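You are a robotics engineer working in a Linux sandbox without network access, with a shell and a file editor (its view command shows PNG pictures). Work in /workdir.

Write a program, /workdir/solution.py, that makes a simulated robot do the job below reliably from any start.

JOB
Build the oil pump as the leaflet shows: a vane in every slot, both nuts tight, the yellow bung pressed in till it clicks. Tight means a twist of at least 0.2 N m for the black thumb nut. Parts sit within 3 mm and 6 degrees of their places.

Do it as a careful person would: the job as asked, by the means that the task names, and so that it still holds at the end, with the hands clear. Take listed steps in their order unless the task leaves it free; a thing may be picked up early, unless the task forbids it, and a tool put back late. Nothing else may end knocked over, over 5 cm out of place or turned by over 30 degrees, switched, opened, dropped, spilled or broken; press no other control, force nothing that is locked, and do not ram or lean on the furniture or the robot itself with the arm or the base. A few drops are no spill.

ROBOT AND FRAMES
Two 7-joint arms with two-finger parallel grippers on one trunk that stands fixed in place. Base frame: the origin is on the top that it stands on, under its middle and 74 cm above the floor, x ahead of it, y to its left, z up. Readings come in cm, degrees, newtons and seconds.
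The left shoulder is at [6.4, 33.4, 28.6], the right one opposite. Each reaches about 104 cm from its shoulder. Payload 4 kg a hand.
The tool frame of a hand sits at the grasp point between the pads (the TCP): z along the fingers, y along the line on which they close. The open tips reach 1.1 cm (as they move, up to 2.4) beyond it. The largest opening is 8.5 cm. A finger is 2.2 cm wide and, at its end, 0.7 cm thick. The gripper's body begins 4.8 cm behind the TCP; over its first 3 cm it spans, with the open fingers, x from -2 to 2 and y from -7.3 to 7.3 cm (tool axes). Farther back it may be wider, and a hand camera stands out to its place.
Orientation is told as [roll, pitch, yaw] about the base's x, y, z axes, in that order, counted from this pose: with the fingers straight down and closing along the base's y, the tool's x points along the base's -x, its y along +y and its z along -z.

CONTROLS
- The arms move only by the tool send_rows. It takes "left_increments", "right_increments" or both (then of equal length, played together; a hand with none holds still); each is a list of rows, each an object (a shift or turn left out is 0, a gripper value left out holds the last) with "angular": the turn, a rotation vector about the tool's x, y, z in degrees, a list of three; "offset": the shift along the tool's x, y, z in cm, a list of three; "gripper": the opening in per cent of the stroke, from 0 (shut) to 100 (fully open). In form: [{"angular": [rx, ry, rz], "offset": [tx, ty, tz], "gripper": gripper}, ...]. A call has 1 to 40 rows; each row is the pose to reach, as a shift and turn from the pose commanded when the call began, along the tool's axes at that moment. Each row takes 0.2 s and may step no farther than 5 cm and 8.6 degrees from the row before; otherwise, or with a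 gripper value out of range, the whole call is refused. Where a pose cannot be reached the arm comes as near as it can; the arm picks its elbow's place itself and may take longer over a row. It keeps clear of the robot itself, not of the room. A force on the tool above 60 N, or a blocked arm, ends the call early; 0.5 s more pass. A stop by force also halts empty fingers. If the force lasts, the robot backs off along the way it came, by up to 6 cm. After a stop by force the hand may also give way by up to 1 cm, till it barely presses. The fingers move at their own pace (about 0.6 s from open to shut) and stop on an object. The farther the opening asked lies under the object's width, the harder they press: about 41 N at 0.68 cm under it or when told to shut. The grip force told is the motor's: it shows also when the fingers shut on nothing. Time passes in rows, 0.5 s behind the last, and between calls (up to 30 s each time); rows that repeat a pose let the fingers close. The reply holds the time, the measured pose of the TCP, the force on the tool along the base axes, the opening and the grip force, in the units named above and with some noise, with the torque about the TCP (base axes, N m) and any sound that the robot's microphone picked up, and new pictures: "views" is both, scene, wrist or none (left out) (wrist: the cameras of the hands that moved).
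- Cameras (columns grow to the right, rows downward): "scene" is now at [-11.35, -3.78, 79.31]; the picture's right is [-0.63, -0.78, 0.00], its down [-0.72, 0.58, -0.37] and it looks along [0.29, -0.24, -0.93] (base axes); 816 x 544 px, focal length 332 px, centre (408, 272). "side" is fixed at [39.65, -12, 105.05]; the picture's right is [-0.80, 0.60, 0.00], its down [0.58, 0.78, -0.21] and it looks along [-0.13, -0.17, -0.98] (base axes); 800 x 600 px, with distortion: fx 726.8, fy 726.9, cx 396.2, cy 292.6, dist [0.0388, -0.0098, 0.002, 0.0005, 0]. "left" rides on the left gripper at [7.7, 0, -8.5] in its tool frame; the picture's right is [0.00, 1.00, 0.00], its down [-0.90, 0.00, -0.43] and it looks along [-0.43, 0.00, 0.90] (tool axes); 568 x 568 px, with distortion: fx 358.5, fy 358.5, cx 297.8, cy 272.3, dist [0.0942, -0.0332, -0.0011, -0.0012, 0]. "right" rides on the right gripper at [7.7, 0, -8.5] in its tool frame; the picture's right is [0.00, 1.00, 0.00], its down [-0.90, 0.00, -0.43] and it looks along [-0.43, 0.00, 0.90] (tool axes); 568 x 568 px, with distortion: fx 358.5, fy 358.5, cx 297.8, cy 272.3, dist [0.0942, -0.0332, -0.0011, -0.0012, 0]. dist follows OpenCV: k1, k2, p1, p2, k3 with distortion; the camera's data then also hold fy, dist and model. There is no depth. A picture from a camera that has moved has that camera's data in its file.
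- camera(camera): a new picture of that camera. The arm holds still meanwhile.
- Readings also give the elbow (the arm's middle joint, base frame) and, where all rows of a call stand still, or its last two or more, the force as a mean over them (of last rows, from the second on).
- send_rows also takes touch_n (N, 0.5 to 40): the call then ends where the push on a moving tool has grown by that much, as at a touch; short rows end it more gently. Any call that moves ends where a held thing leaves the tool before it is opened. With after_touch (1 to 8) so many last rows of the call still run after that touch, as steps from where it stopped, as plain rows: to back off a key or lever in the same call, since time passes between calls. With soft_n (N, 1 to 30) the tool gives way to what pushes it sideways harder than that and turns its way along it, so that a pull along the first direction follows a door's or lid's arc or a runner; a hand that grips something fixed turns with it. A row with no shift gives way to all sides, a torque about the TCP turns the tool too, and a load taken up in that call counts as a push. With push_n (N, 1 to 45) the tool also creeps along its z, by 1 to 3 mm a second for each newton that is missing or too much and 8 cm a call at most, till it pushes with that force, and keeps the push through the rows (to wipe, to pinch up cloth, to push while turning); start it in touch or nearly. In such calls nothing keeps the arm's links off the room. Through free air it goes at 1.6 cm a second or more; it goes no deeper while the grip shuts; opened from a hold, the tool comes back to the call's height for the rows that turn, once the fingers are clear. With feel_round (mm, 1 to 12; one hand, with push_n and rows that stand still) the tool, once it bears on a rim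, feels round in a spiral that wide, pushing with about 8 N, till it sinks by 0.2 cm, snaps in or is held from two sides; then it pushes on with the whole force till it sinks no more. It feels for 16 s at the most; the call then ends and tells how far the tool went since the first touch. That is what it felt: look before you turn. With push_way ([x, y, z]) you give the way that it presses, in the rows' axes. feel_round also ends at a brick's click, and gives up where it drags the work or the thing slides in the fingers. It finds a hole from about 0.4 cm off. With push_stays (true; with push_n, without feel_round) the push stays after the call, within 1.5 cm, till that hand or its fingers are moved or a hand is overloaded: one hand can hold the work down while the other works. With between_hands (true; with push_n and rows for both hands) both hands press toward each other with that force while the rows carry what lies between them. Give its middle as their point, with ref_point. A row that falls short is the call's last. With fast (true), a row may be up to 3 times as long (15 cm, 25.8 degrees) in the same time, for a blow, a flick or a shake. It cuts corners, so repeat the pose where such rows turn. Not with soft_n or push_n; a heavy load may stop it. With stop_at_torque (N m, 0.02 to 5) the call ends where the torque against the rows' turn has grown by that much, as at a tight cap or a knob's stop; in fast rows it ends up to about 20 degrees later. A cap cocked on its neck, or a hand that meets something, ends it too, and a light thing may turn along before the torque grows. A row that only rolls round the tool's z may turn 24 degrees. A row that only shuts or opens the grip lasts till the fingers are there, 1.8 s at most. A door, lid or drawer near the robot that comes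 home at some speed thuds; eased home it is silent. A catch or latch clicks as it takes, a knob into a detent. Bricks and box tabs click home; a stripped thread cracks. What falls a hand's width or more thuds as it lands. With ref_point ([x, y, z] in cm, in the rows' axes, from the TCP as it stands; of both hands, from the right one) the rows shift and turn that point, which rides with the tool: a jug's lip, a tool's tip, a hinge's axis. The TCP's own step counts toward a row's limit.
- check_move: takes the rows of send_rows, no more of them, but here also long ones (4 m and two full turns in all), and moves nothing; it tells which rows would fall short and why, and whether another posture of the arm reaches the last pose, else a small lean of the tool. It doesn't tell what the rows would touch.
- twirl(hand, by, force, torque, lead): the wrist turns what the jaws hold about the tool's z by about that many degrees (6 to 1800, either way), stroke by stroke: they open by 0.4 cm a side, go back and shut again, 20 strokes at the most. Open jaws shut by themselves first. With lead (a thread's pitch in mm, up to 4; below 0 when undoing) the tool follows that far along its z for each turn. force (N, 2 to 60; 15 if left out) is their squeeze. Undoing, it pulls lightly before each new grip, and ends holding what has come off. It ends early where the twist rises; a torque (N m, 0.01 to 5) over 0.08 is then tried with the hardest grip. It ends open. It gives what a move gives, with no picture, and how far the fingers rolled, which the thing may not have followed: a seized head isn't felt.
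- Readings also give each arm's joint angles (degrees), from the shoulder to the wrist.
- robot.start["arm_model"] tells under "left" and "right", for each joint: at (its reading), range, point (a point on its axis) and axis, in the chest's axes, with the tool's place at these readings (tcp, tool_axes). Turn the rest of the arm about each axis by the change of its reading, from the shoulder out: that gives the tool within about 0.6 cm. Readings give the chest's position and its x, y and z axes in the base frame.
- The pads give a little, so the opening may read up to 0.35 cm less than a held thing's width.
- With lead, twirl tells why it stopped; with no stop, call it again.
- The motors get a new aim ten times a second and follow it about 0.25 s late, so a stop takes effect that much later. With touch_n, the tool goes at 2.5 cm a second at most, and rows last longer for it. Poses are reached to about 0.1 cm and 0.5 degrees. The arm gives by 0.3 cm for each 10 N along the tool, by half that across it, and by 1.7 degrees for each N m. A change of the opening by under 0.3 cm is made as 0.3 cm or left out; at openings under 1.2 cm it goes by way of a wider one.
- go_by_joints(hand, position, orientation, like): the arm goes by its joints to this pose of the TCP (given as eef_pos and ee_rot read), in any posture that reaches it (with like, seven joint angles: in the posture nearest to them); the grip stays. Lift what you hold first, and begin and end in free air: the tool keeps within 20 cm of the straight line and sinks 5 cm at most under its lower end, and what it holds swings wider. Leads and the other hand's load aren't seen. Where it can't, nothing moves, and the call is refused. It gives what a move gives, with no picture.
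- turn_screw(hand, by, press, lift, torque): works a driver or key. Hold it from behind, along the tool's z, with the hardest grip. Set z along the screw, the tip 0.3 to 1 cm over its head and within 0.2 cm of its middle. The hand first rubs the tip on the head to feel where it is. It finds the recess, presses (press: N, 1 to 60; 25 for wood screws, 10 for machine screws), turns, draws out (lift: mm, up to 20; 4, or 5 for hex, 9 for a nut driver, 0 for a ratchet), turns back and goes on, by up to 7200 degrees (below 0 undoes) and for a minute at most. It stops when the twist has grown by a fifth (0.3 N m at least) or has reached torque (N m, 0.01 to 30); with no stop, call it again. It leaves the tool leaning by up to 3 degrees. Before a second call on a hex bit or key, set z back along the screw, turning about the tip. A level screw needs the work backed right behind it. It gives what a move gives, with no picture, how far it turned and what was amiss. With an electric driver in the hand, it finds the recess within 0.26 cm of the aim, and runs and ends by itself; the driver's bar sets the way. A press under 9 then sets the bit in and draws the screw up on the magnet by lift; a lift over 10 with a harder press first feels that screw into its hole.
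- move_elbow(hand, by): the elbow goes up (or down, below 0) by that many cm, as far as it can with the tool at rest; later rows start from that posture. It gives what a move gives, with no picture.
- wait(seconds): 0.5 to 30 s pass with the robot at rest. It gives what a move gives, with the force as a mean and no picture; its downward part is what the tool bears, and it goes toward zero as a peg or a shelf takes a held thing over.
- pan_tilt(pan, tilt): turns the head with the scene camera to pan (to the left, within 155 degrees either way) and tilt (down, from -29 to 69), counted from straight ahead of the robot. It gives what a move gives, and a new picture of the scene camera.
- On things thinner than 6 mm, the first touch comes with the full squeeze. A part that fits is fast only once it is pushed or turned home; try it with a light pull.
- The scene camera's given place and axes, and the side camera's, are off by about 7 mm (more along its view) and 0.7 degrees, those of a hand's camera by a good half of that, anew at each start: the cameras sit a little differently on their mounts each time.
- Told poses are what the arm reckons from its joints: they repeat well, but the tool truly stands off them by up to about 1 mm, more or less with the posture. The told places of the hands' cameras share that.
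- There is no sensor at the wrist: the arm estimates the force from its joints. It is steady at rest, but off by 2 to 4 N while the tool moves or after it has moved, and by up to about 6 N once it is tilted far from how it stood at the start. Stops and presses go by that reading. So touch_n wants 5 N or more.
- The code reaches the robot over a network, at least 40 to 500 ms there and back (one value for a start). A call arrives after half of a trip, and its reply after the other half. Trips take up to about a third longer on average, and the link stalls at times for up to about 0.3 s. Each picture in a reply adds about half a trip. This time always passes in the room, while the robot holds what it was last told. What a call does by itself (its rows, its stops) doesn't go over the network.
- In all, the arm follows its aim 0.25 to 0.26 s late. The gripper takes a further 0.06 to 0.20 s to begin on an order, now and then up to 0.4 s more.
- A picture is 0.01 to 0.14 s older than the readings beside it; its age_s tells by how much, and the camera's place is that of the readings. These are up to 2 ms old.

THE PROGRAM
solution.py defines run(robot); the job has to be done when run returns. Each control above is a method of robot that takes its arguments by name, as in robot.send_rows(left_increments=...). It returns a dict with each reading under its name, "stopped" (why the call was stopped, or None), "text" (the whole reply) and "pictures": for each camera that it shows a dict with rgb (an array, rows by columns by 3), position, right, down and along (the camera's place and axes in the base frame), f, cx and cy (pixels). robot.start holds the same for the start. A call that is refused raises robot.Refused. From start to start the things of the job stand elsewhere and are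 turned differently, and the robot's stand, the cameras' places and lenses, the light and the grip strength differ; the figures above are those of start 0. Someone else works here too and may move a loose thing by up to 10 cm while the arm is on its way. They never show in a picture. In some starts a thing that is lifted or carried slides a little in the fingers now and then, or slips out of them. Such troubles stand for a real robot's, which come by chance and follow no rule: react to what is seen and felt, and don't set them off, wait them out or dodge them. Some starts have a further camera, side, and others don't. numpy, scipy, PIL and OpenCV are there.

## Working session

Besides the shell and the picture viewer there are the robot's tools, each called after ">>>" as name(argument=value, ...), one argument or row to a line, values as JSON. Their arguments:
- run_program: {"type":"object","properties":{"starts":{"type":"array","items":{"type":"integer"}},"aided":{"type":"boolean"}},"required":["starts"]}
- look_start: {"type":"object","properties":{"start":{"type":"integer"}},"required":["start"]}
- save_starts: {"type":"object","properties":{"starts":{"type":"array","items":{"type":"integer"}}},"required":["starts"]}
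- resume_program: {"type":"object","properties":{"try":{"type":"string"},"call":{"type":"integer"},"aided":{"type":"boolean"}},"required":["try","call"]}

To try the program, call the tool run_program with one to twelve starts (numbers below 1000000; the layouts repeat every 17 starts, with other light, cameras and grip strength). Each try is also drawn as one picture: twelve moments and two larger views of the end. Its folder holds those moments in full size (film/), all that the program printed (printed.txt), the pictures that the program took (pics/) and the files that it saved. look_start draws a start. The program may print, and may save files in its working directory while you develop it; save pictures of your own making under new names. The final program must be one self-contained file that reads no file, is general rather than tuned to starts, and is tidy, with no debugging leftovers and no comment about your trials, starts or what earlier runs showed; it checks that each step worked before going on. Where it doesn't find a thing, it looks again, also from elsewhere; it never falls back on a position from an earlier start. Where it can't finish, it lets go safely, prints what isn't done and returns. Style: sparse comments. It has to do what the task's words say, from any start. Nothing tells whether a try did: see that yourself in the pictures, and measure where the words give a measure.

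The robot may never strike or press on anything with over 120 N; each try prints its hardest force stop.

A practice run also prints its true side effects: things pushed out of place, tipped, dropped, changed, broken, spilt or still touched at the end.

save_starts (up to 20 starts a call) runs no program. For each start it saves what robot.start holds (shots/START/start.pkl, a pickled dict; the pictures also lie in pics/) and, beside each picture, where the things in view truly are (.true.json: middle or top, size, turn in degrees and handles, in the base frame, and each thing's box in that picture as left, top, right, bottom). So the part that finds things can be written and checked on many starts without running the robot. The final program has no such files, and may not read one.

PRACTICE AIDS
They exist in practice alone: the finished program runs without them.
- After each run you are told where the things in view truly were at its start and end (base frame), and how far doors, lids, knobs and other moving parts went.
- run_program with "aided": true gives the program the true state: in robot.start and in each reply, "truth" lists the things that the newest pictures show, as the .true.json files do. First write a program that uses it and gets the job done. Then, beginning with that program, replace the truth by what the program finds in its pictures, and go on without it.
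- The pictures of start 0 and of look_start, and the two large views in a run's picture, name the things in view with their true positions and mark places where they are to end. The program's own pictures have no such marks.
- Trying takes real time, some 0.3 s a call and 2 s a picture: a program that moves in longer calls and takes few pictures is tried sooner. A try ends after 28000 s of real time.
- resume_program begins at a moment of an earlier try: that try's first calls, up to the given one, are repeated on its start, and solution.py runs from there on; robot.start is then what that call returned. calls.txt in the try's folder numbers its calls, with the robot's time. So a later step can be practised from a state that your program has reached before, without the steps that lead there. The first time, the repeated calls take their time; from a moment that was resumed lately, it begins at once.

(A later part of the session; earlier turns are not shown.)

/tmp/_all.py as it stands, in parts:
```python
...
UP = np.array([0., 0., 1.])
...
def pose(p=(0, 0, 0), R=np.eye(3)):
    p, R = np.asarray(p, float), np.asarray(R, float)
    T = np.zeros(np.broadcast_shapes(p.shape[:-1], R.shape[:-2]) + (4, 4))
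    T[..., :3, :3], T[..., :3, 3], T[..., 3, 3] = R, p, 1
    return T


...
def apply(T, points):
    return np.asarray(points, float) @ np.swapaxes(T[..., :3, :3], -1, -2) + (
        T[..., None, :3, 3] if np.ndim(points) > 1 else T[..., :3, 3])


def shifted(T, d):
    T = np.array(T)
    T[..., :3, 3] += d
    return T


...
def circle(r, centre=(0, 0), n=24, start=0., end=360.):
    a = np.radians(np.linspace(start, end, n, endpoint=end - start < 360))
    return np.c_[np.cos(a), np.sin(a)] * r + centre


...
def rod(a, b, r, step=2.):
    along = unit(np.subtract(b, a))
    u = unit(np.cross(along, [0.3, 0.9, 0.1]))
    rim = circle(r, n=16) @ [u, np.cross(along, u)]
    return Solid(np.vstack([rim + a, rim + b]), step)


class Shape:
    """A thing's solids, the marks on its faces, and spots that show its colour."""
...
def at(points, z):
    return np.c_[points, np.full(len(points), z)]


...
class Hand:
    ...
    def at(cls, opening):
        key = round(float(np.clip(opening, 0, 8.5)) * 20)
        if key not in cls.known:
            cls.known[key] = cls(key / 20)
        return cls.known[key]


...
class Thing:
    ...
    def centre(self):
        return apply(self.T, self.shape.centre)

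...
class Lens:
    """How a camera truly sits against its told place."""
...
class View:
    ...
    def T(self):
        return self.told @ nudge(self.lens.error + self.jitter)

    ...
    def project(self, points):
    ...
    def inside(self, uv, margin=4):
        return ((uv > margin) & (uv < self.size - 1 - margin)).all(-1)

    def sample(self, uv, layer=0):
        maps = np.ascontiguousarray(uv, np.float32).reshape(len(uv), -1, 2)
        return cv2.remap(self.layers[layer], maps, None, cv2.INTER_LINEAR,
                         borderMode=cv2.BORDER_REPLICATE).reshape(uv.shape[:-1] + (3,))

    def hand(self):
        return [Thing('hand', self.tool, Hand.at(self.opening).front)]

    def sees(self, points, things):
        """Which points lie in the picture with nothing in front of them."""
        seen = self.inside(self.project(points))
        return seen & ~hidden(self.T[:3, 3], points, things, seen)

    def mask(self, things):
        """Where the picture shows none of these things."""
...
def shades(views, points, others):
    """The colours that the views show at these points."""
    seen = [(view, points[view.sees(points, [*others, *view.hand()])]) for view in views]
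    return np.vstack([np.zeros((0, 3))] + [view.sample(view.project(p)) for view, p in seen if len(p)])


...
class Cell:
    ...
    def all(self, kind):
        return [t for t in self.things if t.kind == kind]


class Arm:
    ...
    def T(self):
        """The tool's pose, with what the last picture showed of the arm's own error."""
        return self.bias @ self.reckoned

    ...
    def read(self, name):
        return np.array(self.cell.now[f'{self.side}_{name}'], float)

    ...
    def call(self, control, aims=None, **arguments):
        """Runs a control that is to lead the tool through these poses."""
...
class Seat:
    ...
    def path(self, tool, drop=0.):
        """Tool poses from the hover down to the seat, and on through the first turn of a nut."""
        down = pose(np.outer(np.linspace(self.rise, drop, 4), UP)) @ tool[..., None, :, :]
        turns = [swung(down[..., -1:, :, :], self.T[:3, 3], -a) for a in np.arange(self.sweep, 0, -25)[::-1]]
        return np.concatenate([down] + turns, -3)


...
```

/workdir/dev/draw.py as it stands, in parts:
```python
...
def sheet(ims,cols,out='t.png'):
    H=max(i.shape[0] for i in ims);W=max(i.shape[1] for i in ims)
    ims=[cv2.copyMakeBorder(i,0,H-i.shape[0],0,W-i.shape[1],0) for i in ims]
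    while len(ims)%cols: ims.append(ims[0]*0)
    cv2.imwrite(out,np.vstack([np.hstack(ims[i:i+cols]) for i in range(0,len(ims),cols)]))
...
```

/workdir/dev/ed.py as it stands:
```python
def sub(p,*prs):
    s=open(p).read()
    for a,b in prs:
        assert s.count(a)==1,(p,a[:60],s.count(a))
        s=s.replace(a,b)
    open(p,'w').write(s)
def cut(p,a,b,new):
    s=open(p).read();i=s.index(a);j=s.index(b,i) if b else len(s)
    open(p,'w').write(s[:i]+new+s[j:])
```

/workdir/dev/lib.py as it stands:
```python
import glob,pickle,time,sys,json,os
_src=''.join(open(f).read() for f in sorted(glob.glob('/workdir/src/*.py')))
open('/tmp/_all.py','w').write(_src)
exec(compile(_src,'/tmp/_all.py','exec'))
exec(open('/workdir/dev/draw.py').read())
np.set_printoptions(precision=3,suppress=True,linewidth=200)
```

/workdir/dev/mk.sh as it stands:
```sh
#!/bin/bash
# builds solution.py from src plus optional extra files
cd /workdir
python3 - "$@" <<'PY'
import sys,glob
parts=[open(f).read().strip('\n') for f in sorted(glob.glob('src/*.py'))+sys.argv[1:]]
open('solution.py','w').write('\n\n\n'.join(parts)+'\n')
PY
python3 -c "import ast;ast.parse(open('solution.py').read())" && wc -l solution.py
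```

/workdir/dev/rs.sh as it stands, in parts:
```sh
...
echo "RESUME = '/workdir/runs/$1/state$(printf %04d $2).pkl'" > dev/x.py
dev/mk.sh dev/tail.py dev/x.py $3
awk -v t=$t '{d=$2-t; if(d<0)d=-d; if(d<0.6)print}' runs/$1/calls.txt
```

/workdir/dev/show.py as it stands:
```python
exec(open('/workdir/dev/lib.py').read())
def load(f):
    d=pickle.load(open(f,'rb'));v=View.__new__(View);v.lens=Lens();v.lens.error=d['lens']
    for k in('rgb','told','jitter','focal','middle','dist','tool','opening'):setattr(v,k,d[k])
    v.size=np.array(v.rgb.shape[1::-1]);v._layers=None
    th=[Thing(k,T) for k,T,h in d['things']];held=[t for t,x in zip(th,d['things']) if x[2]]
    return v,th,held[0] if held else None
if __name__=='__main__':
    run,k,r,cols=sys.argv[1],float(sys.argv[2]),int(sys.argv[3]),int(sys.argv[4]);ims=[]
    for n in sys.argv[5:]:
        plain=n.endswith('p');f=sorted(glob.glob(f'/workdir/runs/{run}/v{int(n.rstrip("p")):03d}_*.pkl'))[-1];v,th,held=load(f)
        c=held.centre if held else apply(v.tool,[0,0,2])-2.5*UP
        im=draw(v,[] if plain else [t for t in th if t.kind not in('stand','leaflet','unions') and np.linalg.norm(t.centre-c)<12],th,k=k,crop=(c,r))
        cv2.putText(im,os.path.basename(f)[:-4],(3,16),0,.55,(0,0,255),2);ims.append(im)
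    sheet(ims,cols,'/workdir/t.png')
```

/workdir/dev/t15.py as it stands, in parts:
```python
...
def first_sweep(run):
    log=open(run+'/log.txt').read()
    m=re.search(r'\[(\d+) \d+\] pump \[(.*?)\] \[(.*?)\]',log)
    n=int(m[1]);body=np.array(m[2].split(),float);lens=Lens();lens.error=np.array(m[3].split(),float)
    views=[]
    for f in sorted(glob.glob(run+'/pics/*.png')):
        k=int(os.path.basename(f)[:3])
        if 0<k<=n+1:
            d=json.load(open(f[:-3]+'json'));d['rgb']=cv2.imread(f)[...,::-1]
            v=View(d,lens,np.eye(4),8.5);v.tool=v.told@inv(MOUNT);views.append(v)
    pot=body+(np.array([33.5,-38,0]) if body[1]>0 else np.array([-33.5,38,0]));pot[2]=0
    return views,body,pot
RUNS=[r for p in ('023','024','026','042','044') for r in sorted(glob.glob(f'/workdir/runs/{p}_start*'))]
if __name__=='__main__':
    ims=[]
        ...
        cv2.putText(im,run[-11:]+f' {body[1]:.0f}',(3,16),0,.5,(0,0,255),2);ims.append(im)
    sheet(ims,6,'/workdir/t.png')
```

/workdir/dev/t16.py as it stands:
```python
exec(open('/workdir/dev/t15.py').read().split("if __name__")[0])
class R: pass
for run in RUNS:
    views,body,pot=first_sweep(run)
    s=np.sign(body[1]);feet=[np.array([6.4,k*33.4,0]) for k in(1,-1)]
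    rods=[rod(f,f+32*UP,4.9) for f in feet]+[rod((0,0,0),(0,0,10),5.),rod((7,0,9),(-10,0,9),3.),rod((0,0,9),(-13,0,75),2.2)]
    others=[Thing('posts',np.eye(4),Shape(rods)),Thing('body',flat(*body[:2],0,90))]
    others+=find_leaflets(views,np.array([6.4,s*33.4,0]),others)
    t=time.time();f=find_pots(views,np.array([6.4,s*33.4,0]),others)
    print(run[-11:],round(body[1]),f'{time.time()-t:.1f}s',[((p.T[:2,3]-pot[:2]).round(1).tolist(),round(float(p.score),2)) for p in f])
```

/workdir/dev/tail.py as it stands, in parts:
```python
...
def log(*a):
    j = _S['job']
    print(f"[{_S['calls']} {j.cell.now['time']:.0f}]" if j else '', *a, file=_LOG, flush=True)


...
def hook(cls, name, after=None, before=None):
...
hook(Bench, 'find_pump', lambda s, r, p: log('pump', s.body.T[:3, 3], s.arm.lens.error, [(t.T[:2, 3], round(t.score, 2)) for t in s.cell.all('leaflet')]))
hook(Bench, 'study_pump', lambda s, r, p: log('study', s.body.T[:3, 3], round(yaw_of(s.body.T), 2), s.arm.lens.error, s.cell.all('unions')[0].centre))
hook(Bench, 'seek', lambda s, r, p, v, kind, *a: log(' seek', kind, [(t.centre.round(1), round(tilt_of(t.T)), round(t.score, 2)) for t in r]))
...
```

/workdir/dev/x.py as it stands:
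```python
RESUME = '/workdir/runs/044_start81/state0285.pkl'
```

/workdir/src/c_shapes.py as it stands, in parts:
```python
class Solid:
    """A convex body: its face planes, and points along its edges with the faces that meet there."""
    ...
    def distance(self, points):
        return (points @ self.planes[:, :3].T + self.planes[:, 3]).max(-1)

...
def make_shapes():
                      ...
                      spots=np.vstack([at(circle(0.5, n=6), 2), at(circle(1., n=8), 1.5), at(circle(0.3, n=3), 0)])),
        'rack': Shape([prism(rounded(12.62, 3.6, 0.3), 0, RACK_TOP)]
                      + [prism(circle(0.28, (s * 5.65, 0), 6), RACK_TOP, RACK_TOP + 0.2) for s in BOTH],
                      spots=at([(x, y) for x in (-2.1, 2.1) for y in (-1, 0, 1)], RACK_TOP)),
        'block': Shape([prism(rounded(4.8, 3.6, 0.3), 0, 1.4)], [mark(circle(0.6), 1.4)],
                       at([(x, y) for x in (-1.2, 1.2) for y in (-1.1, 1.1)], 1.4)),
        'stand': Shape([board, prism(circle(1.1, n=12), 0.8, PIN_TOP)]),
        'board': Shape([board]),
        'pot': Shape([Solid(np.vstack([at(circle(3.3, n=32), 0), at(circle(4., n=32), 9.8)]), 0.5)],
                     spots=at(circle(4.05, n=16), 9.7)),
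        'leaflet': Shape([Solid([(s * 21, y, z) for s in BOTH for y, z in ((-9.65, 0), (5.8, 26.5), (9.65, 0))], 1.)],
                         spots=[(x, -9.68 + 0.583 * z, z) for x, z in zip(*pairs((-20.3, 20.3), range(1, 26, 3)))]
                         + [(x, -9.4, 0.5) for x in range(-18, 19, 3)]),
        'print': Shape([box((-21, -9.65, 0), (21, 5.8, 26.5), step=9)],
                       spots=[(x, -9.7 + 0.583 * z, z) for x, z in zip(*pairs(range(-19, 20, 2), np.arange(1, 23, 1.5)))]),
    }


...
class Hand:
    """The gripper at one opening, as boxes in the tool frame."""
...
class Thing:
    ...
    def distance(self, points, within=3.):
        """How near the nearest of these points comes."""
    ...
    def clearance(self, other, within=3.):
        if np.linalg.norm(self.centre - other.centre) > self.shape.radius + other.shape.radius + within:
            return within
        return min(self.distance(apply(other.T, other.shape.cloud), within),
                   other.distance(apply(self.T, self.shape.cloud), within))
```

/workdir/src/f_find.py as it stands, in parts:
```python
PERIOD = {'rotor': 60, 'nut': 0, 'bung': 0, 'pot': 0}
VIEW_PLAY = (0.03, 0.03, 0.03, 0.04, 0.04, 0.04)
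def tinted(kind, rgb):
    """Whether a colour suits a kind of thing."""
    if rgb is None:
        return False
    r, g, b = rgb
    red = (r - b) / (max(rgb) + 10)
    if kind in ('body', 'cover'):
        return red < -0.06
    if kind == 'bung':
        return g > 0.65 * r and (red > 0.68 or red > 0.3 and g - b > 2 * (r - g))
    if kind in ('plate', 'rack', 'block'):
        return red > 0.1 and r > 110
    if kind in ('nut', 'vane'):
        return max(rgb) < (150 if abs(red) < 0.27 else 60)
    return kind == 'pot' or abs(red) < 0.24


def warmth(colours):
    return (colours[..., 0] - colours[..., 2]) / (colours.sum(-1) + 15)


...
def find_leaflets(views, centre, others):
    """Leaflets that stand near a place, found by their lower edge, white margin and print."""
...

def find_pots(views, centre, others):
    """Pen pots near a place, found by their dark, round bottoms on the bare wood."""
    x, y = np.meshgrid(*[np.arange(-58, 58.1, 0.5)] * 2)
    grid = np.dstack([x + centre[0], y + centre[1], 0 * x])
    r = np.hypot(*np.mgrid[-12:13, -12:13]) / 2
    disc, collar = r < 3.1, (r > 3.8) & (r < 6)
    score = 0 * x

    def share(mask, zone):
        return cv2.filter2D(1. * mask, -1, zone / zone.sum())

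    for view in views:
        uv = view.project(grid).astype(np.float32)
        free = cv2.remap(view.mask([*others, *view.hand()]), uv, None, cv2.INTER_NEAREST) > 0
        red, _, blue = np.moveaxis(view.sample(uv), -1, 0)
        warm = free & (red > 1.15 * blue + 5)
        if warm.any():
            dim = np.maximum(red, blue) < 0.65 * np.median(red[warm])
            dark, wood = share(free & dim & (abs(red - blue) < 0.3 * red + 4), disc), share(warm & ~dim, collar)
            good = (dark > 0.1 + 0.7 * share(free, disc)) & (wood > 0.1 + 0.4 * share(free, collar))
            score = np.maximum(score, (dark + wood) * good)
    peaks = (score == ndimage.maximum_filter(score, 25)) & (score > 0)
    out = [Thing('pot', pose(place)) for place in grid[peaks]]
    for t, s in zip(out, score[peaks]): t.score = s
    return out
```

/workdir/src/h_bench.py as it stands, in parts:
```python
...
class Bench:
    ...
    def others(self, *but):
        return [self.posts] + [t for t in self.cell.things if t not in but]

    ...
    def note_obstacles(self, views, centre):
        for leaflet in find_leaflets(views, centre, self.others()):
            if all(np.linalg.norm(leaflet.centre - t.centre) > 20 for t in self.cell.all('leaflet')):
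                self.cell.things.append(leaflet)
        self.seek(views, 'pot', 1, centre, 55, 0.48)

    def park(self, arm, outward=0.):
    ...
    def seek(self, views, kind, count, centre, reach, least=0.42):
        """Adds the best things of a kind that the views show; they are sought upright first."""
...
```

```bash
cd /workdir && cat > dev/t17.py <<'EOF'
exec(open('/workdir/dev/t15.py').read().split("if __name__")[0])
ims=[]
feet=[np.array([6.4,k*33.4,0]) for k in(1,-1)]
rods=[rod(f,f+32*UP,4.9) for f in feet]+[rod((0,0,0),(0,0,10),5.),rod((7,0,9),(-10,0,9),3.),rod((0,0,9),(-13,0,75),2.2)]
posts=Thing('posts',np.eye(4),Shape(rods))
for run in RUNS[-18:]:
    views,body,pot=first_sweep(run)
    if body[1]>0: continue
    def vis(v):
        return v.sees(pot+at(circle(2.5,n=12),0),[posts,*v.hand()]).sum()+.1*v.inside(v.project(pot))
    v=max(views,key=vis)
    uv=v.project(pot);k=1.2
    im=v.rgb[...,::-1].copy();m=v.mask([posts,*v.hand()])==0;im[m]=im[m]//2+np.array([0,60,0],np.uint8)
    im=cv2.warpAffine(im,np.array([[k,0,140-k*uv[0]],[0,k,140-k*uv[1]]]),(280,280),borderValue=(255,0,255))
    cv2.putText(im,run[-11:]+f' {body[1]:.0f} {vis(v)}',(3,16),0,.5,(0,0,255),2);ims.append(im)
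sheet(ims,6,'/workdir/t.png')
EOF
python3 dev/t17.py
```

```text
(no output)
```

View /workdir/t.png

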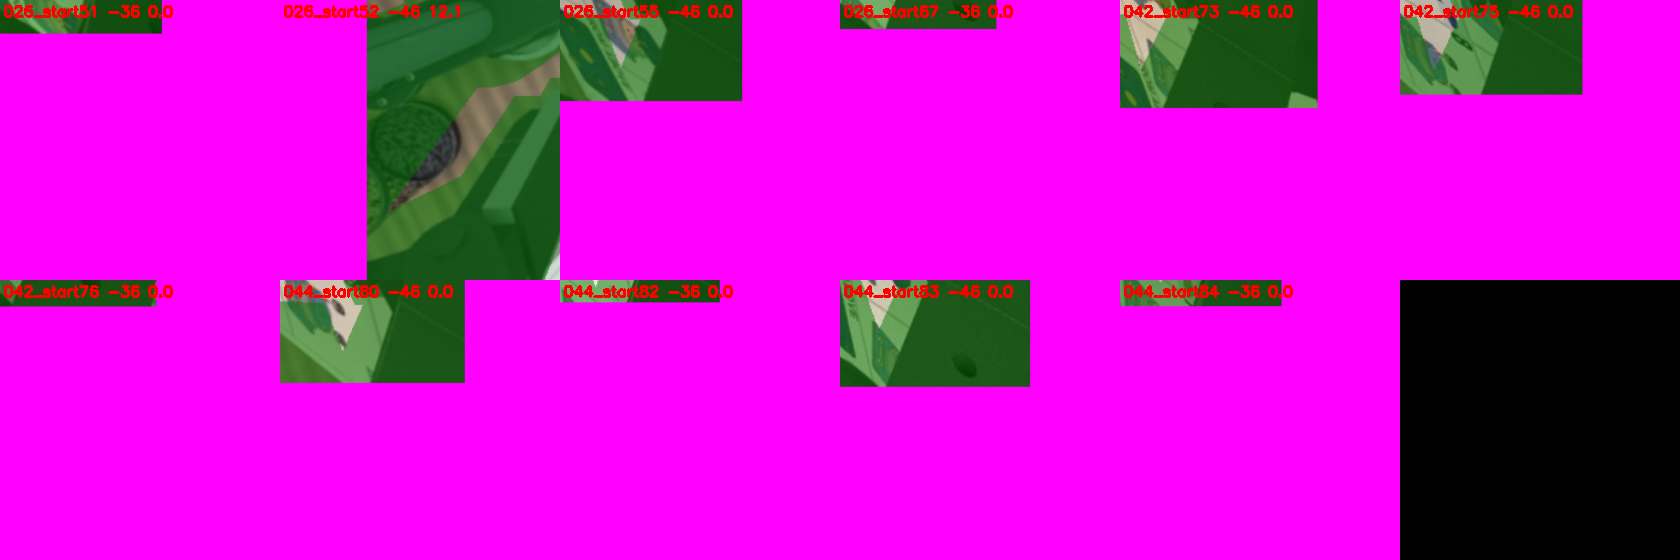

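```bash
cd /workdir && sed -i 's/if 0<k<=n+1:/if 0<k<=n+3:/' dev/t15.py && python3 dev/t16.py && python3 dev/t17.py
```

```text
/023_start0 -36 0.2s []
/023_start1 -46 0.1s []
023_start16 -36 0.2s []
/023_start3 51 0.1s [([-0.4, -0.1], 1.69)]
/023_start6 51 0.1s [([-0.1, 0.3], 1.64)]
/023_start7 -46 0.2s []
/024_start0 -36 0.2s []
/024_start1 -46 0.2s []
024_start16 -36 0.1s []
/024_start3 51 0.2s [([-0.4, -0.1], 1.7)]
/024_start6 51 0.1s [([-0.2, 0.3], 1.64)]
/024_start7 -46 0.1s []
026_start51 -36 0.2s []
026_start52 -46 0.2s [([0.4, -0.8], 1.59)]
026_start53 51 0.2s [([-0.1, -0.1], 1.73)]
026_start55 -46 0.2s []
026_start57 51 0.2s [([-0.0, 0.3], 1.7)]
026_start67 -36 0.2s []
042_start71 51 0.2s [([-0.1, 0.2], 1.7)]
042_start73 -46 0.1s []
042_start75 -46 0.1s []
042_start76 -36 0.1s []
042_start77 51 0.1s [([-0.2, 0.3], 1.69)]
042_start78 51 0.1s [([-0.0, 0.4], 1.71)]
044_start79 51 0.1s [([-0.3, -0.1], 1.73)]
044_start80 -46 0.1s []
044_start81 51 0.2s [([-0.1, -0.1], 1.68)]
044_start82 -36 0.1s []
044_start83 -46 0.1s []
044_start84 -36 0.1s []
```

View /workdir/t.png

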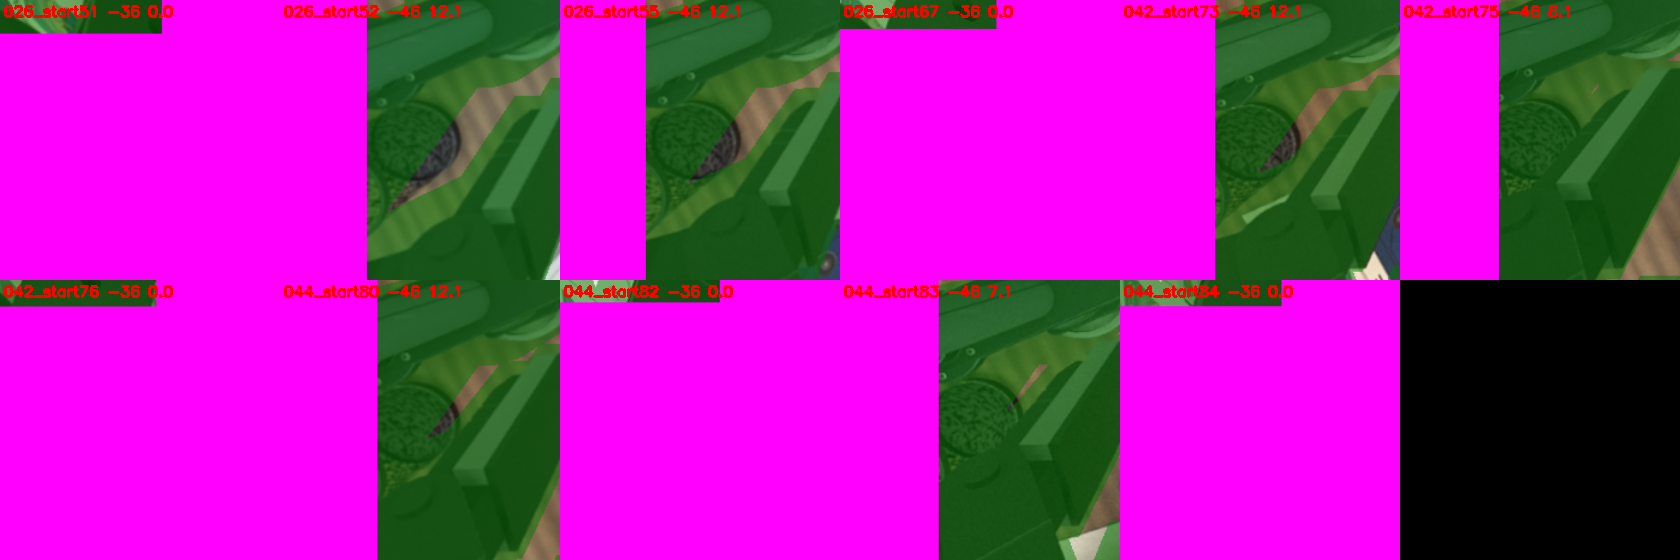

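```bash
cd /workdir && python3 - <<'EOF'
exec(open('dev/ed.py').read())
sub('src/f_find.py',
("""        uv = view.project(grid).astype(np.float32)
        free = cv2.remap(view.mask([*others, *view.hand()]), uv, None, cv2.INTER_NEAREST) > 0
        red, _, blue = np.moveaxis(view.sample(uv), -1, 0)
""","""        free = view.sees(grid.reshape(-1, 3), [*others, *view.hand()]).reshape(x.shape)
        red, _, blue = np.moveaxis(view.sample(view.project(grid)), -1, 0)
"""))
sub('dev/t15.py',("if 0<k<=n+3:","if 0<k<=n+5:"),("d['rgb']=cv2","\n            if d['position'][2]<35: break\n            d['rgb']=cv2"))
EOF
python3 dev/t16.py
```

```text
/023_start0 -36 0.2s []
/023_start1 -46 0.2s [([0.4, -0.9], 1.51)]
023_start16 -36 0.2s []
/023_start3 51 0.2s [([-0.4, -0.1], 1.69)]
/023_start6 51 0.2s [([-0.6, 0.3], 1.64)]
/023_start7 -46 0.2s [([22.8, -20.4], 1.08), ([0.3, -0.4], 1.57)]
/024_start0 -36 0.2s []
/024_start1 -46 0.2s [([0.9, -0.9], 1.43)]
024_start16 -36 0.2s []
/024_start3 51 0.2s [([-0.4, -0.1], 1.69)]
/024_start6 51 0.2s [([-0.7, 0.3], 1.63)]
/024_start7 -46 0.2s [([22.8, -20.9], 0.97), ([0.3, -0.4], 1.57)]
026_start51 -36 0.2s []
026_start52 -46 0.2s [([22.9, -20.8], 0.97), ([0.4, -0.3], 1.61)]
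026_start53 51 0.2s [([-0.1, -0.1], 1.73)]
026_start55 -46 0.2s [([0.8, -0.3], 1.53)]
026_start57 51 0.2s [([-0.0, 0.3], 1.7)]
026_start67 -36 0.2s []
042_start71 51 0.2s [([-0.1, 0.2], 1.7)]
042_start73 -46 0.2s []
042_start75 -46 0.2s [([0.4, -0.3], 1.61)]
042_start76 -36 0.2s []
042_start77 51 0.2s [([-0.2, 0.3], 1.69)]
042_start78 51 0.2s [([-0.0, 0.4], 1.71)]
044_start79 51 0.2s [([-0.3, -0.1], 1.73)]
044_start80 -46 0.3s [([0.4, 0.1], 1.61)]
044_start81 51 0.2s [([-0.1, -0.1], 1.68)]
044_start82 -36 0.2s []
044_start83 -46 0.2s [([0.9, 0.7], 1.63)]
044_start84 -36 0.2s []
```

```bash
cd /workdir && python3 - <<'EOF'
exec(open('/workdir/dev/t15.py').read().split("if __name__")[0])
feet=[np.array([6.4,k*33.4,0]) for k in(1,-1)]
rods=[rod(f,f+32*UP,4.9) for f in feet]+[rod((0,0,0),(0,0,10),5.),rod((7,0,9),(-10,0,9),3.),rod((0,0,9),(-13,0,75),2.2)]
posts=Thing('posts',np.eye(4),Shape(rods))
for run in ['runs/042_start73','runs/042_start75','runs/044_start80','runs/042_start71','runs/042_start78']:
    views,body,pot=first_sweep(run)
    for v in views:
        a=shades([v],pot+at(np.vstack([circle(r,n=20) for r in (1,2,2.8)]),0),[posts]);b=shades([v],pot+at(np.vstack([circle(r,n=30) for r in (4.2,5,5.8)]),0),[posts])
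        if len(a)>10:
            g=shades([v],pot+at(np.vstack([circle(r,n=60) for r in (15,25,35)]),0),[posts]);w=g[g[:,0]>1.15*g[:,2]+5]
            print(run,len(a),np.percentile(a,[20,50,80],axis=0).round().tolist(),len(b),np.percentile(b,[20,50,80],axis=0).round().tolist(),np.median(w,0))
EOF
```

```text
runs/042_start73 60 [[47.0, 43.0, 38.0], [55.0, 51.0, 45.0], [61.0, 56.0, 49.0]] 43 [[55.0, 50.0, 42.0], [91.0, 77.0, 58.0], [124.0, 98.0, 71.0]] [154.025 120.338  83.315]
runs/042_start73 60 [[51.0, 45.0, 39.0], [60.0, 55.0, 50.0], [70.0, 64.0, 57.0]] 82 [[73.0, 60.0, 45.0], [95.0, 77.0, 56.0], [113.0, 90.0, 64.0]] [153.956 125.129  92.809]
runs/042_start75 46 [[44.0, 42.0, 39.0], [52.0, 50.0, 47.0], [61.0, 58.0, 55.0]] 22 [[45.0, 39.0, 28.0], [62.0, 53.0, 52.0], [118.0, 96.0, 70.0]] [128.653 106.045  79.88 ]
runs/042_start75 60 [[52.0, 48.0, 45.0], [58.0, 57.0, 54.0], [70.0, 67.0, 64.0]] 90 [[68.0, 57.0, 47.0], [103.0, 85.0, 66.0], [122.0, 100.0, 76.0]] [125.073 106.451  81.877]
runs/044_start80 59 [[43.0, 40.0, 37.0], [51.0, 48.0, 45.0], [57.0, 53.0, 49.0]] 30 [[59.0, 51.0, 44.0], [106.0, 84.0, 63.0], [124.0, 99.0, 73.0]] [127.542 102.41   79.115]
runs/044_start80 60 [[50.0, 46.0, 42.0], [58.0, 55.0, 52.0], [71.0, 68.0, 63.0]] 90 [[73.0, 63.0, 51.0], [105.0, 88.0, 68.0], [124.0, 101.0, 75.0]] [134.331 110.542  87.27 ]
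runs/042_start71 60 [[63.0, 57.0, 51.0], [73.0, 67.0, 61.0], [82.0, 74.0, 68.0]] 87 [[98.0, 78.0, 62.0], [141.0, 110.0, 83.0], [160.0, 128.0, 95.0]] [158.669 127.59   96.093]
runs/042_start71 15 [[49.0, 43.0, 39.0], [58.0, 53.0, 49.0], [63.0, 58.0, 54.0]] 39 [[134.0, 104.0, 75.0], [149.0, 117.0, 85.0], [162.0, 128.0, 92.0]] [156.027 124.353  93.325]
runs/042_start78 60 [[77.0, 74.0, 70.0], [90.0, 87.0, 83.0], [97.0, 93.0, 89.0]] 90 [[107.0, 96.0, 75.0], [161.0, 135.0, 105.0], [187.0, 156.0, 119.0]] [186.573 157.348 124.746]
runs/042_start78 12 [[56.0, 53.0, 51.0], [66.0, 65.0, 63.0], [73.0, 71.0, 69.0]] 36 [[145.0, 118.0, 91.0], [164.0, 136.0, 104.0], [179.0, 149.0, 113.0]] [171.682 145.176 112.078]
```

```bash
cd /workdir && python3 - <<'EOF'
exec(open('dev/ed.py').read())
cut('src/f_find.py','def find_pots',None,'''def find_pots(views, centre, others):
    """Pen pots near a place, found by their dark, round bottoms on the bare wood."""
    x, y = np.meshgrid(*[np.arange(-58, 58.1, 0.5)] * 2)
    grid = np.dstack([x + centre[0], y + centre[1], 0 * x])
    r = np.hypot(*np.mgrid[-12:13, -12:13]) / 2
    disc, collar, score = r < 3.1, (r > 3.8) & (r < 6), 0 * x

    def share(mask, zone):
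        return cv2.filter2D(1. * mask, -1, zone / zone.sum())

    for view in views:
        seen = view.sees(grid.reshape(-1, 3), [*others, *view.hand()]).reshape(x.shape)
        colours = view.sample(view.project(grid))
        warm = colours[seen & (warmth(colours) > 0.05)]
        if len(warm):
            wood = np.median(warm, axis=0)
            chill = warmth(wood) - warmth(colours)
            dark = share(seen & (colours.max(2) < 0.65 * wood[0]) & (abs(chill - 0.12) < 0.07), disc)
            bare = share(seen & (chill < 0.05), collar)
            score = np.maximum(score, (dark + bare) * (dark > 0.7) * (bare > 0.35))
    peaks = (score == ndimage.maximum_filter(score, 25)) & (score > 1.05)
    out = [Thing('pot', pose(place)) for place in grid[peaks]]
    for t, s in zip(out, score[peaks]): t.score = s
    return out
''')
sub('dev/t15.py',("('023','024','026','042','044')","('020','021','023','025','026','042','044')"))
EOF
python3 dev/t16.py
```

```text
020_start19 51 0.2s [([-0.1, -0.1], 1.76)]
020_start21 -46 0.2s [([-0.6, -0.5], 1.82)]
020_start25 -36 0.2s []
020_start26 51 0.2s [([-0.2, -0.0], 1.75)]
020_start29 -46 0.2s [([-0.6, 0.2], 1.81), ([-0.1, 0.2], 1.81)]
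020_start31 -36 0.2s []
021_start19 51 0.2s [([-0.1, -0.1], 1.77)]
021_start21 -46 0.2s [([-0.1, -0.5], 1.82)]
021_start29 -46 0.2s [([-0.6, 0.2], 1.8), ([-0.1, 0.2], 1.8)]
021_start31 -36 0.2s []
/023_start0 -36 0.2s []
/023_start1 -46 0.2s [([-0.6, -0.9], 1.77)]
023_start16 -36 0.2s []
/023_start3 51 0.2s [([-0.4, -0.1], 1.78)]
/023_start6 51 0.2s [([-0.1, -0.2], 1.73)]
/023_start7 -46 0.2s [([-0.7, -0.4], 1.78), ([-0.2, -0.4], 1.78)]
/025_start3 51 0.2s [([-0.3, -0.1], 1.78)]
/025_start8 -36 0.2s []
026_start51 -36 0.2s []
026_start52 -46 0.2s [([-0.1, -0.3], 1.79)]
026_start53 51 0.2s [([-0.1, -0.1], 1.8)]
026_start55 -46 0.2s [([-0.7, -0.3], 1.81)]
026_start57 51 0.2s [([-0.0, -0.2], 1.81)]
026_start67 -36 0.2s []
042_start71 51 0.2s [([-0.1, -0.3], 1.77)]
042_start73 -46 0.2s [([-0.6, -0.4], 1.75)]
042_start75 -46 0.2s [([-0.1, -0.3], 1.79)]
042_start76 -36 0.2s []
042_start77 51 0.2s [([-0.2, -0.2], 1.77)]
042_start78 51 0.2s [([0.5, 0.4], 1.82)]
044_start79 51 0.2s [([-0.3, -0.6], 1.78)]
044_start80 -46 0.2s [([-1.1, -0.4], 1.79), ([-0.6, -0.4], 1.79), ([-1.1, 0.1], 1.79), ([-0.6, 0.1], 1.79)]
044_start81 51 0.2s [([-0.1, -0.1], 1.81)]
044_start82 -36 0.2s []
044_start83 -46 0.2s [([-0.1, -0.3], 1.78)]
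044_start84 -36 0.2s []
```

```bash
cd /workdir && python3 - <<'EOF'
exec(open('dev/ed.py').read())
sub('src/f_find.py',
("""    peaks = (score == ndimage.maximum_filter(score, 25)) & (score > 1.05)
    out = [Thing('pot', pose(place)) for place in grid[peaks]]
    for t, s in zip(out, score[peaks]): t.score = s
    return out
""","""    return [Thing('pot', pose(place)) for place in grid[(score == ndimage.maximum_filter(score, 25)) & (score > 1.3)]]
"""),
("PERIOD = {'rotor': 60, 'nut': 0, 'bung': 0, 'pot': 0}","PERIOD = {'rotor': 60, 'nut': 0, 'bung': 0}"),
("    return kind == 'pot' or abs(red) < 0.24","    return abs(red) < 0.24"))
sub('src/c_shapes.py',
("""        'pot': Shape([Solid(np.vstack([at(circle(3.3, n=32), 0), at(circle(4., n=32), 9.8)]), 0.5)],
                     spots=at(circle(4.05, n=16), 9.7)),
""","""        'pot': Shape([Solid(np.vstack([at(circle(4., n=32), 0), at(circle(4.7, n=32), 10.2)]), 0.5)]),
"""))
sub('src/h_bench.py',
("""        self.seek(views, 'pot', 1, centre, 55, 0.48)
""","""        for pot in find_pots(views, centre, self.others()):
            if all(pot.clearance(t) > 0 for t in self.cell.things):
                self.cell.things.append(pot)
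"""))
sub('dev/tail.py',("hook(Bench, 'study_pump'","hook(Bench, 'note_obstacles', lambda s, r, p, *a: log('pots', [t.T[:2, 3] for t in s.cell.all('pot')]))\nhook(Bench, 'study_pump'"))
EOF
grep -n "pot'" src/*.py; grep -n "def seek" -A3 src/h_bench.py; grep -n "self.seek" src/*.py
python3 - <<'EOF'
exec(open('/workdir/dev/show.py').read().split("if __name__")[0])
fs=sorted(glob.glob('/workdir/runs/026_start51/v*_sweep.pkl'));print([os.path.basename(f) for f in fs])
L=[load(f) for f in fs];views=[l[0] for l in L]
feet=[np.array([6.4,k*33.4,0]) for k in(1,-1)]
rods=[rod(f,f+32*UP,4.9) for f in feet]+[rod((0,0,0),(0,0,10),5.),rod((7,0,9),(-10,0,9),3.),rod((0,0,9),(-13,0,75),2.2)]
posts=Thing('posts',np.eye(4),Shape(rods));others=[posts]+L[0][1]
others+=find_leaflets(views,feet[0],others)
print([t.T[:2,3] for t in find_pots(views,feet[0],others)])
# clearance of the hand in start 81 to the pot as it truly stands
d=pickle.load(open('/workdir/runs/044_start81/v062_hold.pkl','rb'))
pot=Thing('pot',pose([52,13,0]),Shape([Solid(np.vstack([at(circle(3.3, n=32), 0), at(circle(4., n=32), 9.8)]), 0.5)]))
for dz in (0,-1,-2,-2.6): print(dz,pot.distance(apply(shifted(d['tool'],dz*UP),Hand.at(1.1).cloud),9))
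EOF
```

```text
src/c_shapes.py:171:        'pot': Shape([Solid(np.vstack([at(circle(4., n=32), 0), at(circle(4.7, n=32), 10.2)]), 0.5)]),
src/f_find.py:185:    return [Thing('pot', pose(place)) for place in grid[(score == ndimage.maximum_filter(score, 25)) & (score > 1.3)]]
src/f_spot.py:83:    return min([thing.bottom - level] + [thing.clearance(t, 1) for t in others if t.kind not in ('leaflet', 'pot', 'posts')])
125:    def seek(self, views, kind, count, centre, reach, least=0.42):
126-        """Adds the best things of a kind that the views show; they are sought upright first."""
127-        found = []
128-        for rest in self.rests(kind):
src/h_bench.py:142:            for thing in self.seek(views, kind, count - len(cell.all(kind)), self.body.centre, 46):
src/h_bench.py:149:        self.seek(views, 'block', 1 - len(cell.all('block')), self.body.centre, 46, 0.6)
['v064_sweep.pkl', 'v065_sweep.pkl', 'v066_sweep.pkl', 'v067_sweep.pkl', 'v068_sweep.pkl', 'v069_sweep.pkl']
[]
0 -1.2772137287400547
-1 -1.9626009113530636
-2 -2.41784855771372
-2.6 -2.445986009642496
```

```bash
cd /workdir && cat dev/rs.sh; cat > dev/x11.py <<'EOF'
def experiment(j):
    for pan in (-150, -90, 0, 90, 150):
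        j.arm.call('pan_tilt', [j.arm.aim], pan=pan, tilt=69)
        v = View(j.cell.now['pictures']['scene'], Lens(), j.arm.T, j.arm.opening)
        log(pan, v.T[:3, 3], [t.T[:2, 3] for t in find_pots([v], j.arm.foot, j.others())], j.cell.now['text'][-300:])
EOF
ls runs/042_start76/state* | head -3; dev/rs.sh 042_start76 $(ls runs/042_start76/state* | head -1 | sed 's/.*state0*//;s/.pkl//') dev/x11.py
```

```text
#!/bin/bash
# rs.sh RUN STATE [extra]: builds a resuming solution and tells the call number
cd /workdir
t=$(grep "checkpoint $2 " runs/$1/log.txt | sed 's/^\[[0-9]* \([0-9.]*\)\].*/\1/')
echo "RESUME = '/workdir/runs/$1/state$(printf %04d $2).pkl'" > dev/x.py
dev/mk.sh dev/tail.py dev/x.py $3
awk -v t=$t '{d=$2-t; if(d<0)d=-d; if(d<0.6)print}' runs/$1/calls.txt
runs/042_start76/state0026.pkl
runs/042_start76/state0043.pkl
runs/042_start76/state0061.pkl
2741 solution.py
25 83.8 s go_by_joints
26 84.5 s camera
```

>>> resume_program(
  try="042_start76",
  call=26,
)

```text
start 76: the program ran to its end; ended at 85 s after 1 calls; force stops 0; side effects: none; picture: runs/046_start76/film.png
truly, at the start (base frame, cm): port plate middle [20.0, -62.5, 2.2], turned 90.0 degrees; port plate middle [11.0, -62.5, 2.2], turned 90.0 degrees; pump rotor middle [29.9, -56.5, 1.2], turned -175.0 degrees; cam ring middle [29.9, -41.5, 1.2], turned 3.0 degrees; pump vane middle [18.5, -15.2, 1.8], turned -180.0 degrees; pump vane middle [18.5, -11.0, 1.8], turned -180.0 degrees; pump vane middle [18.5, -6.8, 1.8], turned -180.0 degrees; pump vane middle [11.0, -15.2, 1.8], turned -180.0 degrees; pump vane middle [11.0, -11.0, 1.8], turned -180.0 degrees; pump vane middle [11.0, -6.8, 1.8], turned -180.0 degrees; pump cover middle [12.1, -48.0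, 0.9], turned -3.0 degrees; black thumb nut middle [2.7, -15.4, 0.8], turned 63.0 degrees; black thumb nut middle [19.9, 1.1, 0.8], turned 176.0 degrees; priming bung middle [11.5, -23.2, 1.0], turned -125.0 degrees
truly, at the end (base frame, cm): port plate middle [20.0, -62.5, 2.2], turned 90.0 degrees; port plate middle [11.0, -62.5, 2.2], turned 90.0 degrees; pump rotor middle [29.9, -56.5, 1.2], turned -175.0 degrees; cam ring middle [29.9, -41.5, 1.2], turned 3.0 degrees; pump vane middle [18.5, -15.2, 1.8], turned -180.0 degrees; pump vane middle [18.5, -11.0, 1.8], turned -180.0 degrees; pump vane middle [18.5, -6.8, 1.8], turned -180.0 degrees; pump vane middle [11.0, -15.2, 1.8], turned -180.0 degrees; pump vane middle [11.0, -11.0, 1.8], turned -180.0 degrees; pump vane middle [11.0, -6.8, 1.8], turned -180.0 degrees; pump cover middle [12.1, -48.0, 0.9], turned -3.0 degrees; black thumb nut middle [2.7, -15.4, 0.8], turned 63.0 degrees; black thumb nut middle [19.9, 1.1, 0.8], turned 176.0 degrees; priming bung middle [11.5, -23.2, 1.0], turned -125.0 degrees; pump leaflet middle [-11.4, -44.0, 13.3], turned 88.0 degrees
EXC <run_path>.Refusal: the robot refused a move: no such method
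```

```bash
cd /workdir && cat runs/046_start76/log.txt | tail -12; python3 - <<'EOF'
import pickle,glob,numpy as np
for f in sorted(glob.glob('shots/*/start.pkl'),key=lambda f:int(f.split('/')[1])):
    d=pickle.load(open(f,'rb'));p=d['pictures']
    print(f.split('/')[1],[ (k,d[k]) for k in d if 'head' in k],list(p),np.round(p['scene']['position']),np.round(p['scene']['along'],2),round(p['scene']['f']))
EOF
cat runs/042_start76/pics/000_scene.json
```

```text
    globals().get('experiment', Job.assemble)(j)
    ~~~~~~~~~~~~~~~~~~~~~~~~~~~~~~~~~~~~~~~~~^^^
  File "solution.py", line 2739, in experiment
    j.arm.call('pan_tilt', [j.arm.aim], pan=pan, tilt=69)
    ~~~~~~~~~~^^^^^^^^^^^^^^^^^^^^^^^^^^^^^^^^^^^^^^^^^^^
  File "solution.py", line 2583, in g
    r = f(self, *a, **k)
  File "solution.py", line 917, in call
    raise Refusal(f'the robot refused a move: {refusal}') from None
<run_path>.Refusal: the robot refused a move: no such method

[27 84] end cpu 1 fitted 0
0 [('head pan, tilt', [-39.1, 68.0])] ['scene', 'right', 'left', 'side'] [-11.  -4.  79.] [ 0.29 -0.24 -0.93] 332
1 [] ['scene', 'right', 'left', 'side'] [ 59. -98.  81.] [-0.36  0.58 -0.73] 623
2 [] ['scene', 'right', 'left', 'side'] [-21. 117.  68.] [ 0.36 -0.71 -0.61] 676
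3 [] ['scene', 'right', 'left', 'side'] [-17. 118.  67.] [ 0.32 -0.74 -0.59] 622
4 [] ['scene', 'right', 'left', 'side'] [-23. -15.  92.] [ 0.52 -0.19 -0.83] 567
5 [] ['scene', 'right', 'left', 'side'] [  69. -100.   72.] [-0.48  0.61 -0.63] 683
6 [] ['scene', 'right', 'left', 'side'] [75. 20. 86.] [-0.64  0.18 -0.75] 703
7 [] ['scene', 'right', 'left', 'side'] [ 51. -94.  89.] [-0.3   0.53 -0.79] 626
8 [] ['scene', 'right', 'left', 'side'] [ 10.  47. 113.] [ 0.17 -0.59 -0.79] 747
9 [] ['scene', 'right', 'left', 'side'] [ 15.  73. 104.] [-0.03 -0.25 -0.97] 587
10 [] ['scene', 'right', 'left', 'side'] [  6. -17.  91.] [ 0.12  0.64 -0.76] 684
11 [] ['scene', 'right', 'left', 'side'] [-30.  89.  84.] [ 0.45 -0.47 -0.76] 667
12 [] ['scene', 'right', 'left', 'side'] [ 27. -64. 105.] [ 0.05  0.19 -0.98] 587
13 [] ['scene', 'right', 'left', 'side'] [87. 51. 77.] [-0.75 -0.16 -0.64] 632
14 [('head pan, tilt', [-65.5, 68.7])] ['scene', 'right', 'left', 'side'] [-14.  -5.  79.] [ 0.15 -0.33 -0.93] 325
15 [] ['scene', 'right', 'left', 'side'] [ 57. -97.  82.] [-0.38  0.57 -0.73] 642
16 [('head pan, tilt', [-44.7, 60.6])] ['scene', 'right', 'left', 'side'] [-11.  -5.  80.] [ 0.35 -0.35 -0.87] 386
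{"position": [14.97, 28.47, 79.78], "right": [-0.9879, -0.1548, 0.0], "down": [-0.1178, 0.7516, -0.649], "along": [0.1005, -0.6411, -0.7608], "f": 543.3, "cx": 408.0, "cy": 272.0, "age_s": 0.029}
```

```bash
cd /workdir && cat dev/fake.py | head -70; sed -n 1,40p dev/t14.py
```

```text
# kinematic stand-in for the robot, for dry runs of the planner
class Fake:
    class Refused(Exception): pass
    def __init__(s,k):
        s.start=pickle.load(open(f'/workdir/shots/{k}/start.pkl','rb'));s.now=dict(s.start);s.calls=0
        s.c={h:Chain(s.start['arm_model'][h],s.start['chest position']) for h in('left','right')}
    def set(s,h,q,dt):
        T=s.c[h].tool(q);s.now=dict(s.now);s.calls+=1
        s.now.update({h+'_joint angles':list(q),h+'_eef_pos':list(T[:3,3]),h+'_ee_rot':list(Rotation.from_matrix(T[:3,:3]@DOWN).as_euler('xyz',degrees=True)),'time':s.now['time']+dt,'stopped':None})
        return s.now
    def go_by_joints(s,hand,position,orientation,like): return s.set(hand,np.array(like),1.4+.048*abs(np.array(like)-s.now[hand+'_joint angles']).max())
    def send_rows(s,**kw):
        for h in s.c:
            rows=kw.get(h+'_increments')
            if rows:
                q=np.array(s.now[h+'_joint angles']);T=s.c[h].tool(q)
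                p=s.c[h].follow(q,[T@pose(r['offset'],turn(r['angular'])) for r in rows])
                if s.c[h].slack(p).min()<0: print('LIMIT',p[s.c[h].slack(p).argmin()])
                s.set(h,p[-1],.5+.2*len(rows))
                if 'gripper' in rows[-1]: s.now[h+'_opening']=rows[-1]['gripper']*.0855
        return s.now
    def camera(s,camera): return {'pictures':{camera:s.start['pictures'][camera]}}
exec(open('/workdir/dev/t11.py').read().split("if __name__=='__main__'")[0])
for k in map(int,sys.argv[1:]):
    j=setup(k);advance(j,11)
    for first in (0,1):
        seats=j.seats('nut')
        for n,s in enumerate(seats[::-1] if first else seats):
            nut=Thing('nut',flat(*s.T[:2,3],NUT_SEAT));j.cell.things.append(nut)
            out=[]
            j.planner.shunned.clear()
            for _ in range(3 if n else 1):
                t0=time.time()
                try: w=j.planner.rub(nut)
                except Trouble as e: out.append('NONE');break
                j.planner.shunned.append(w.tool)
                out.append(f'bite {w.bite:.0f} c {w.cost:.1f} lean {np.degrees(np.arcsin(w.tool[2,0])):.0f} q6 {w.q[5]:.0f} u {heading(w.axes[0]):.0f} rise {LIFT-(w.hover-w.tool)[2,3]:.2f} {time.time()-t0:.0f}s')
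            print(k,nut.T[:2,3],n,' | '.join(out),flush=True)
        del j.cell.things[-2:]
```

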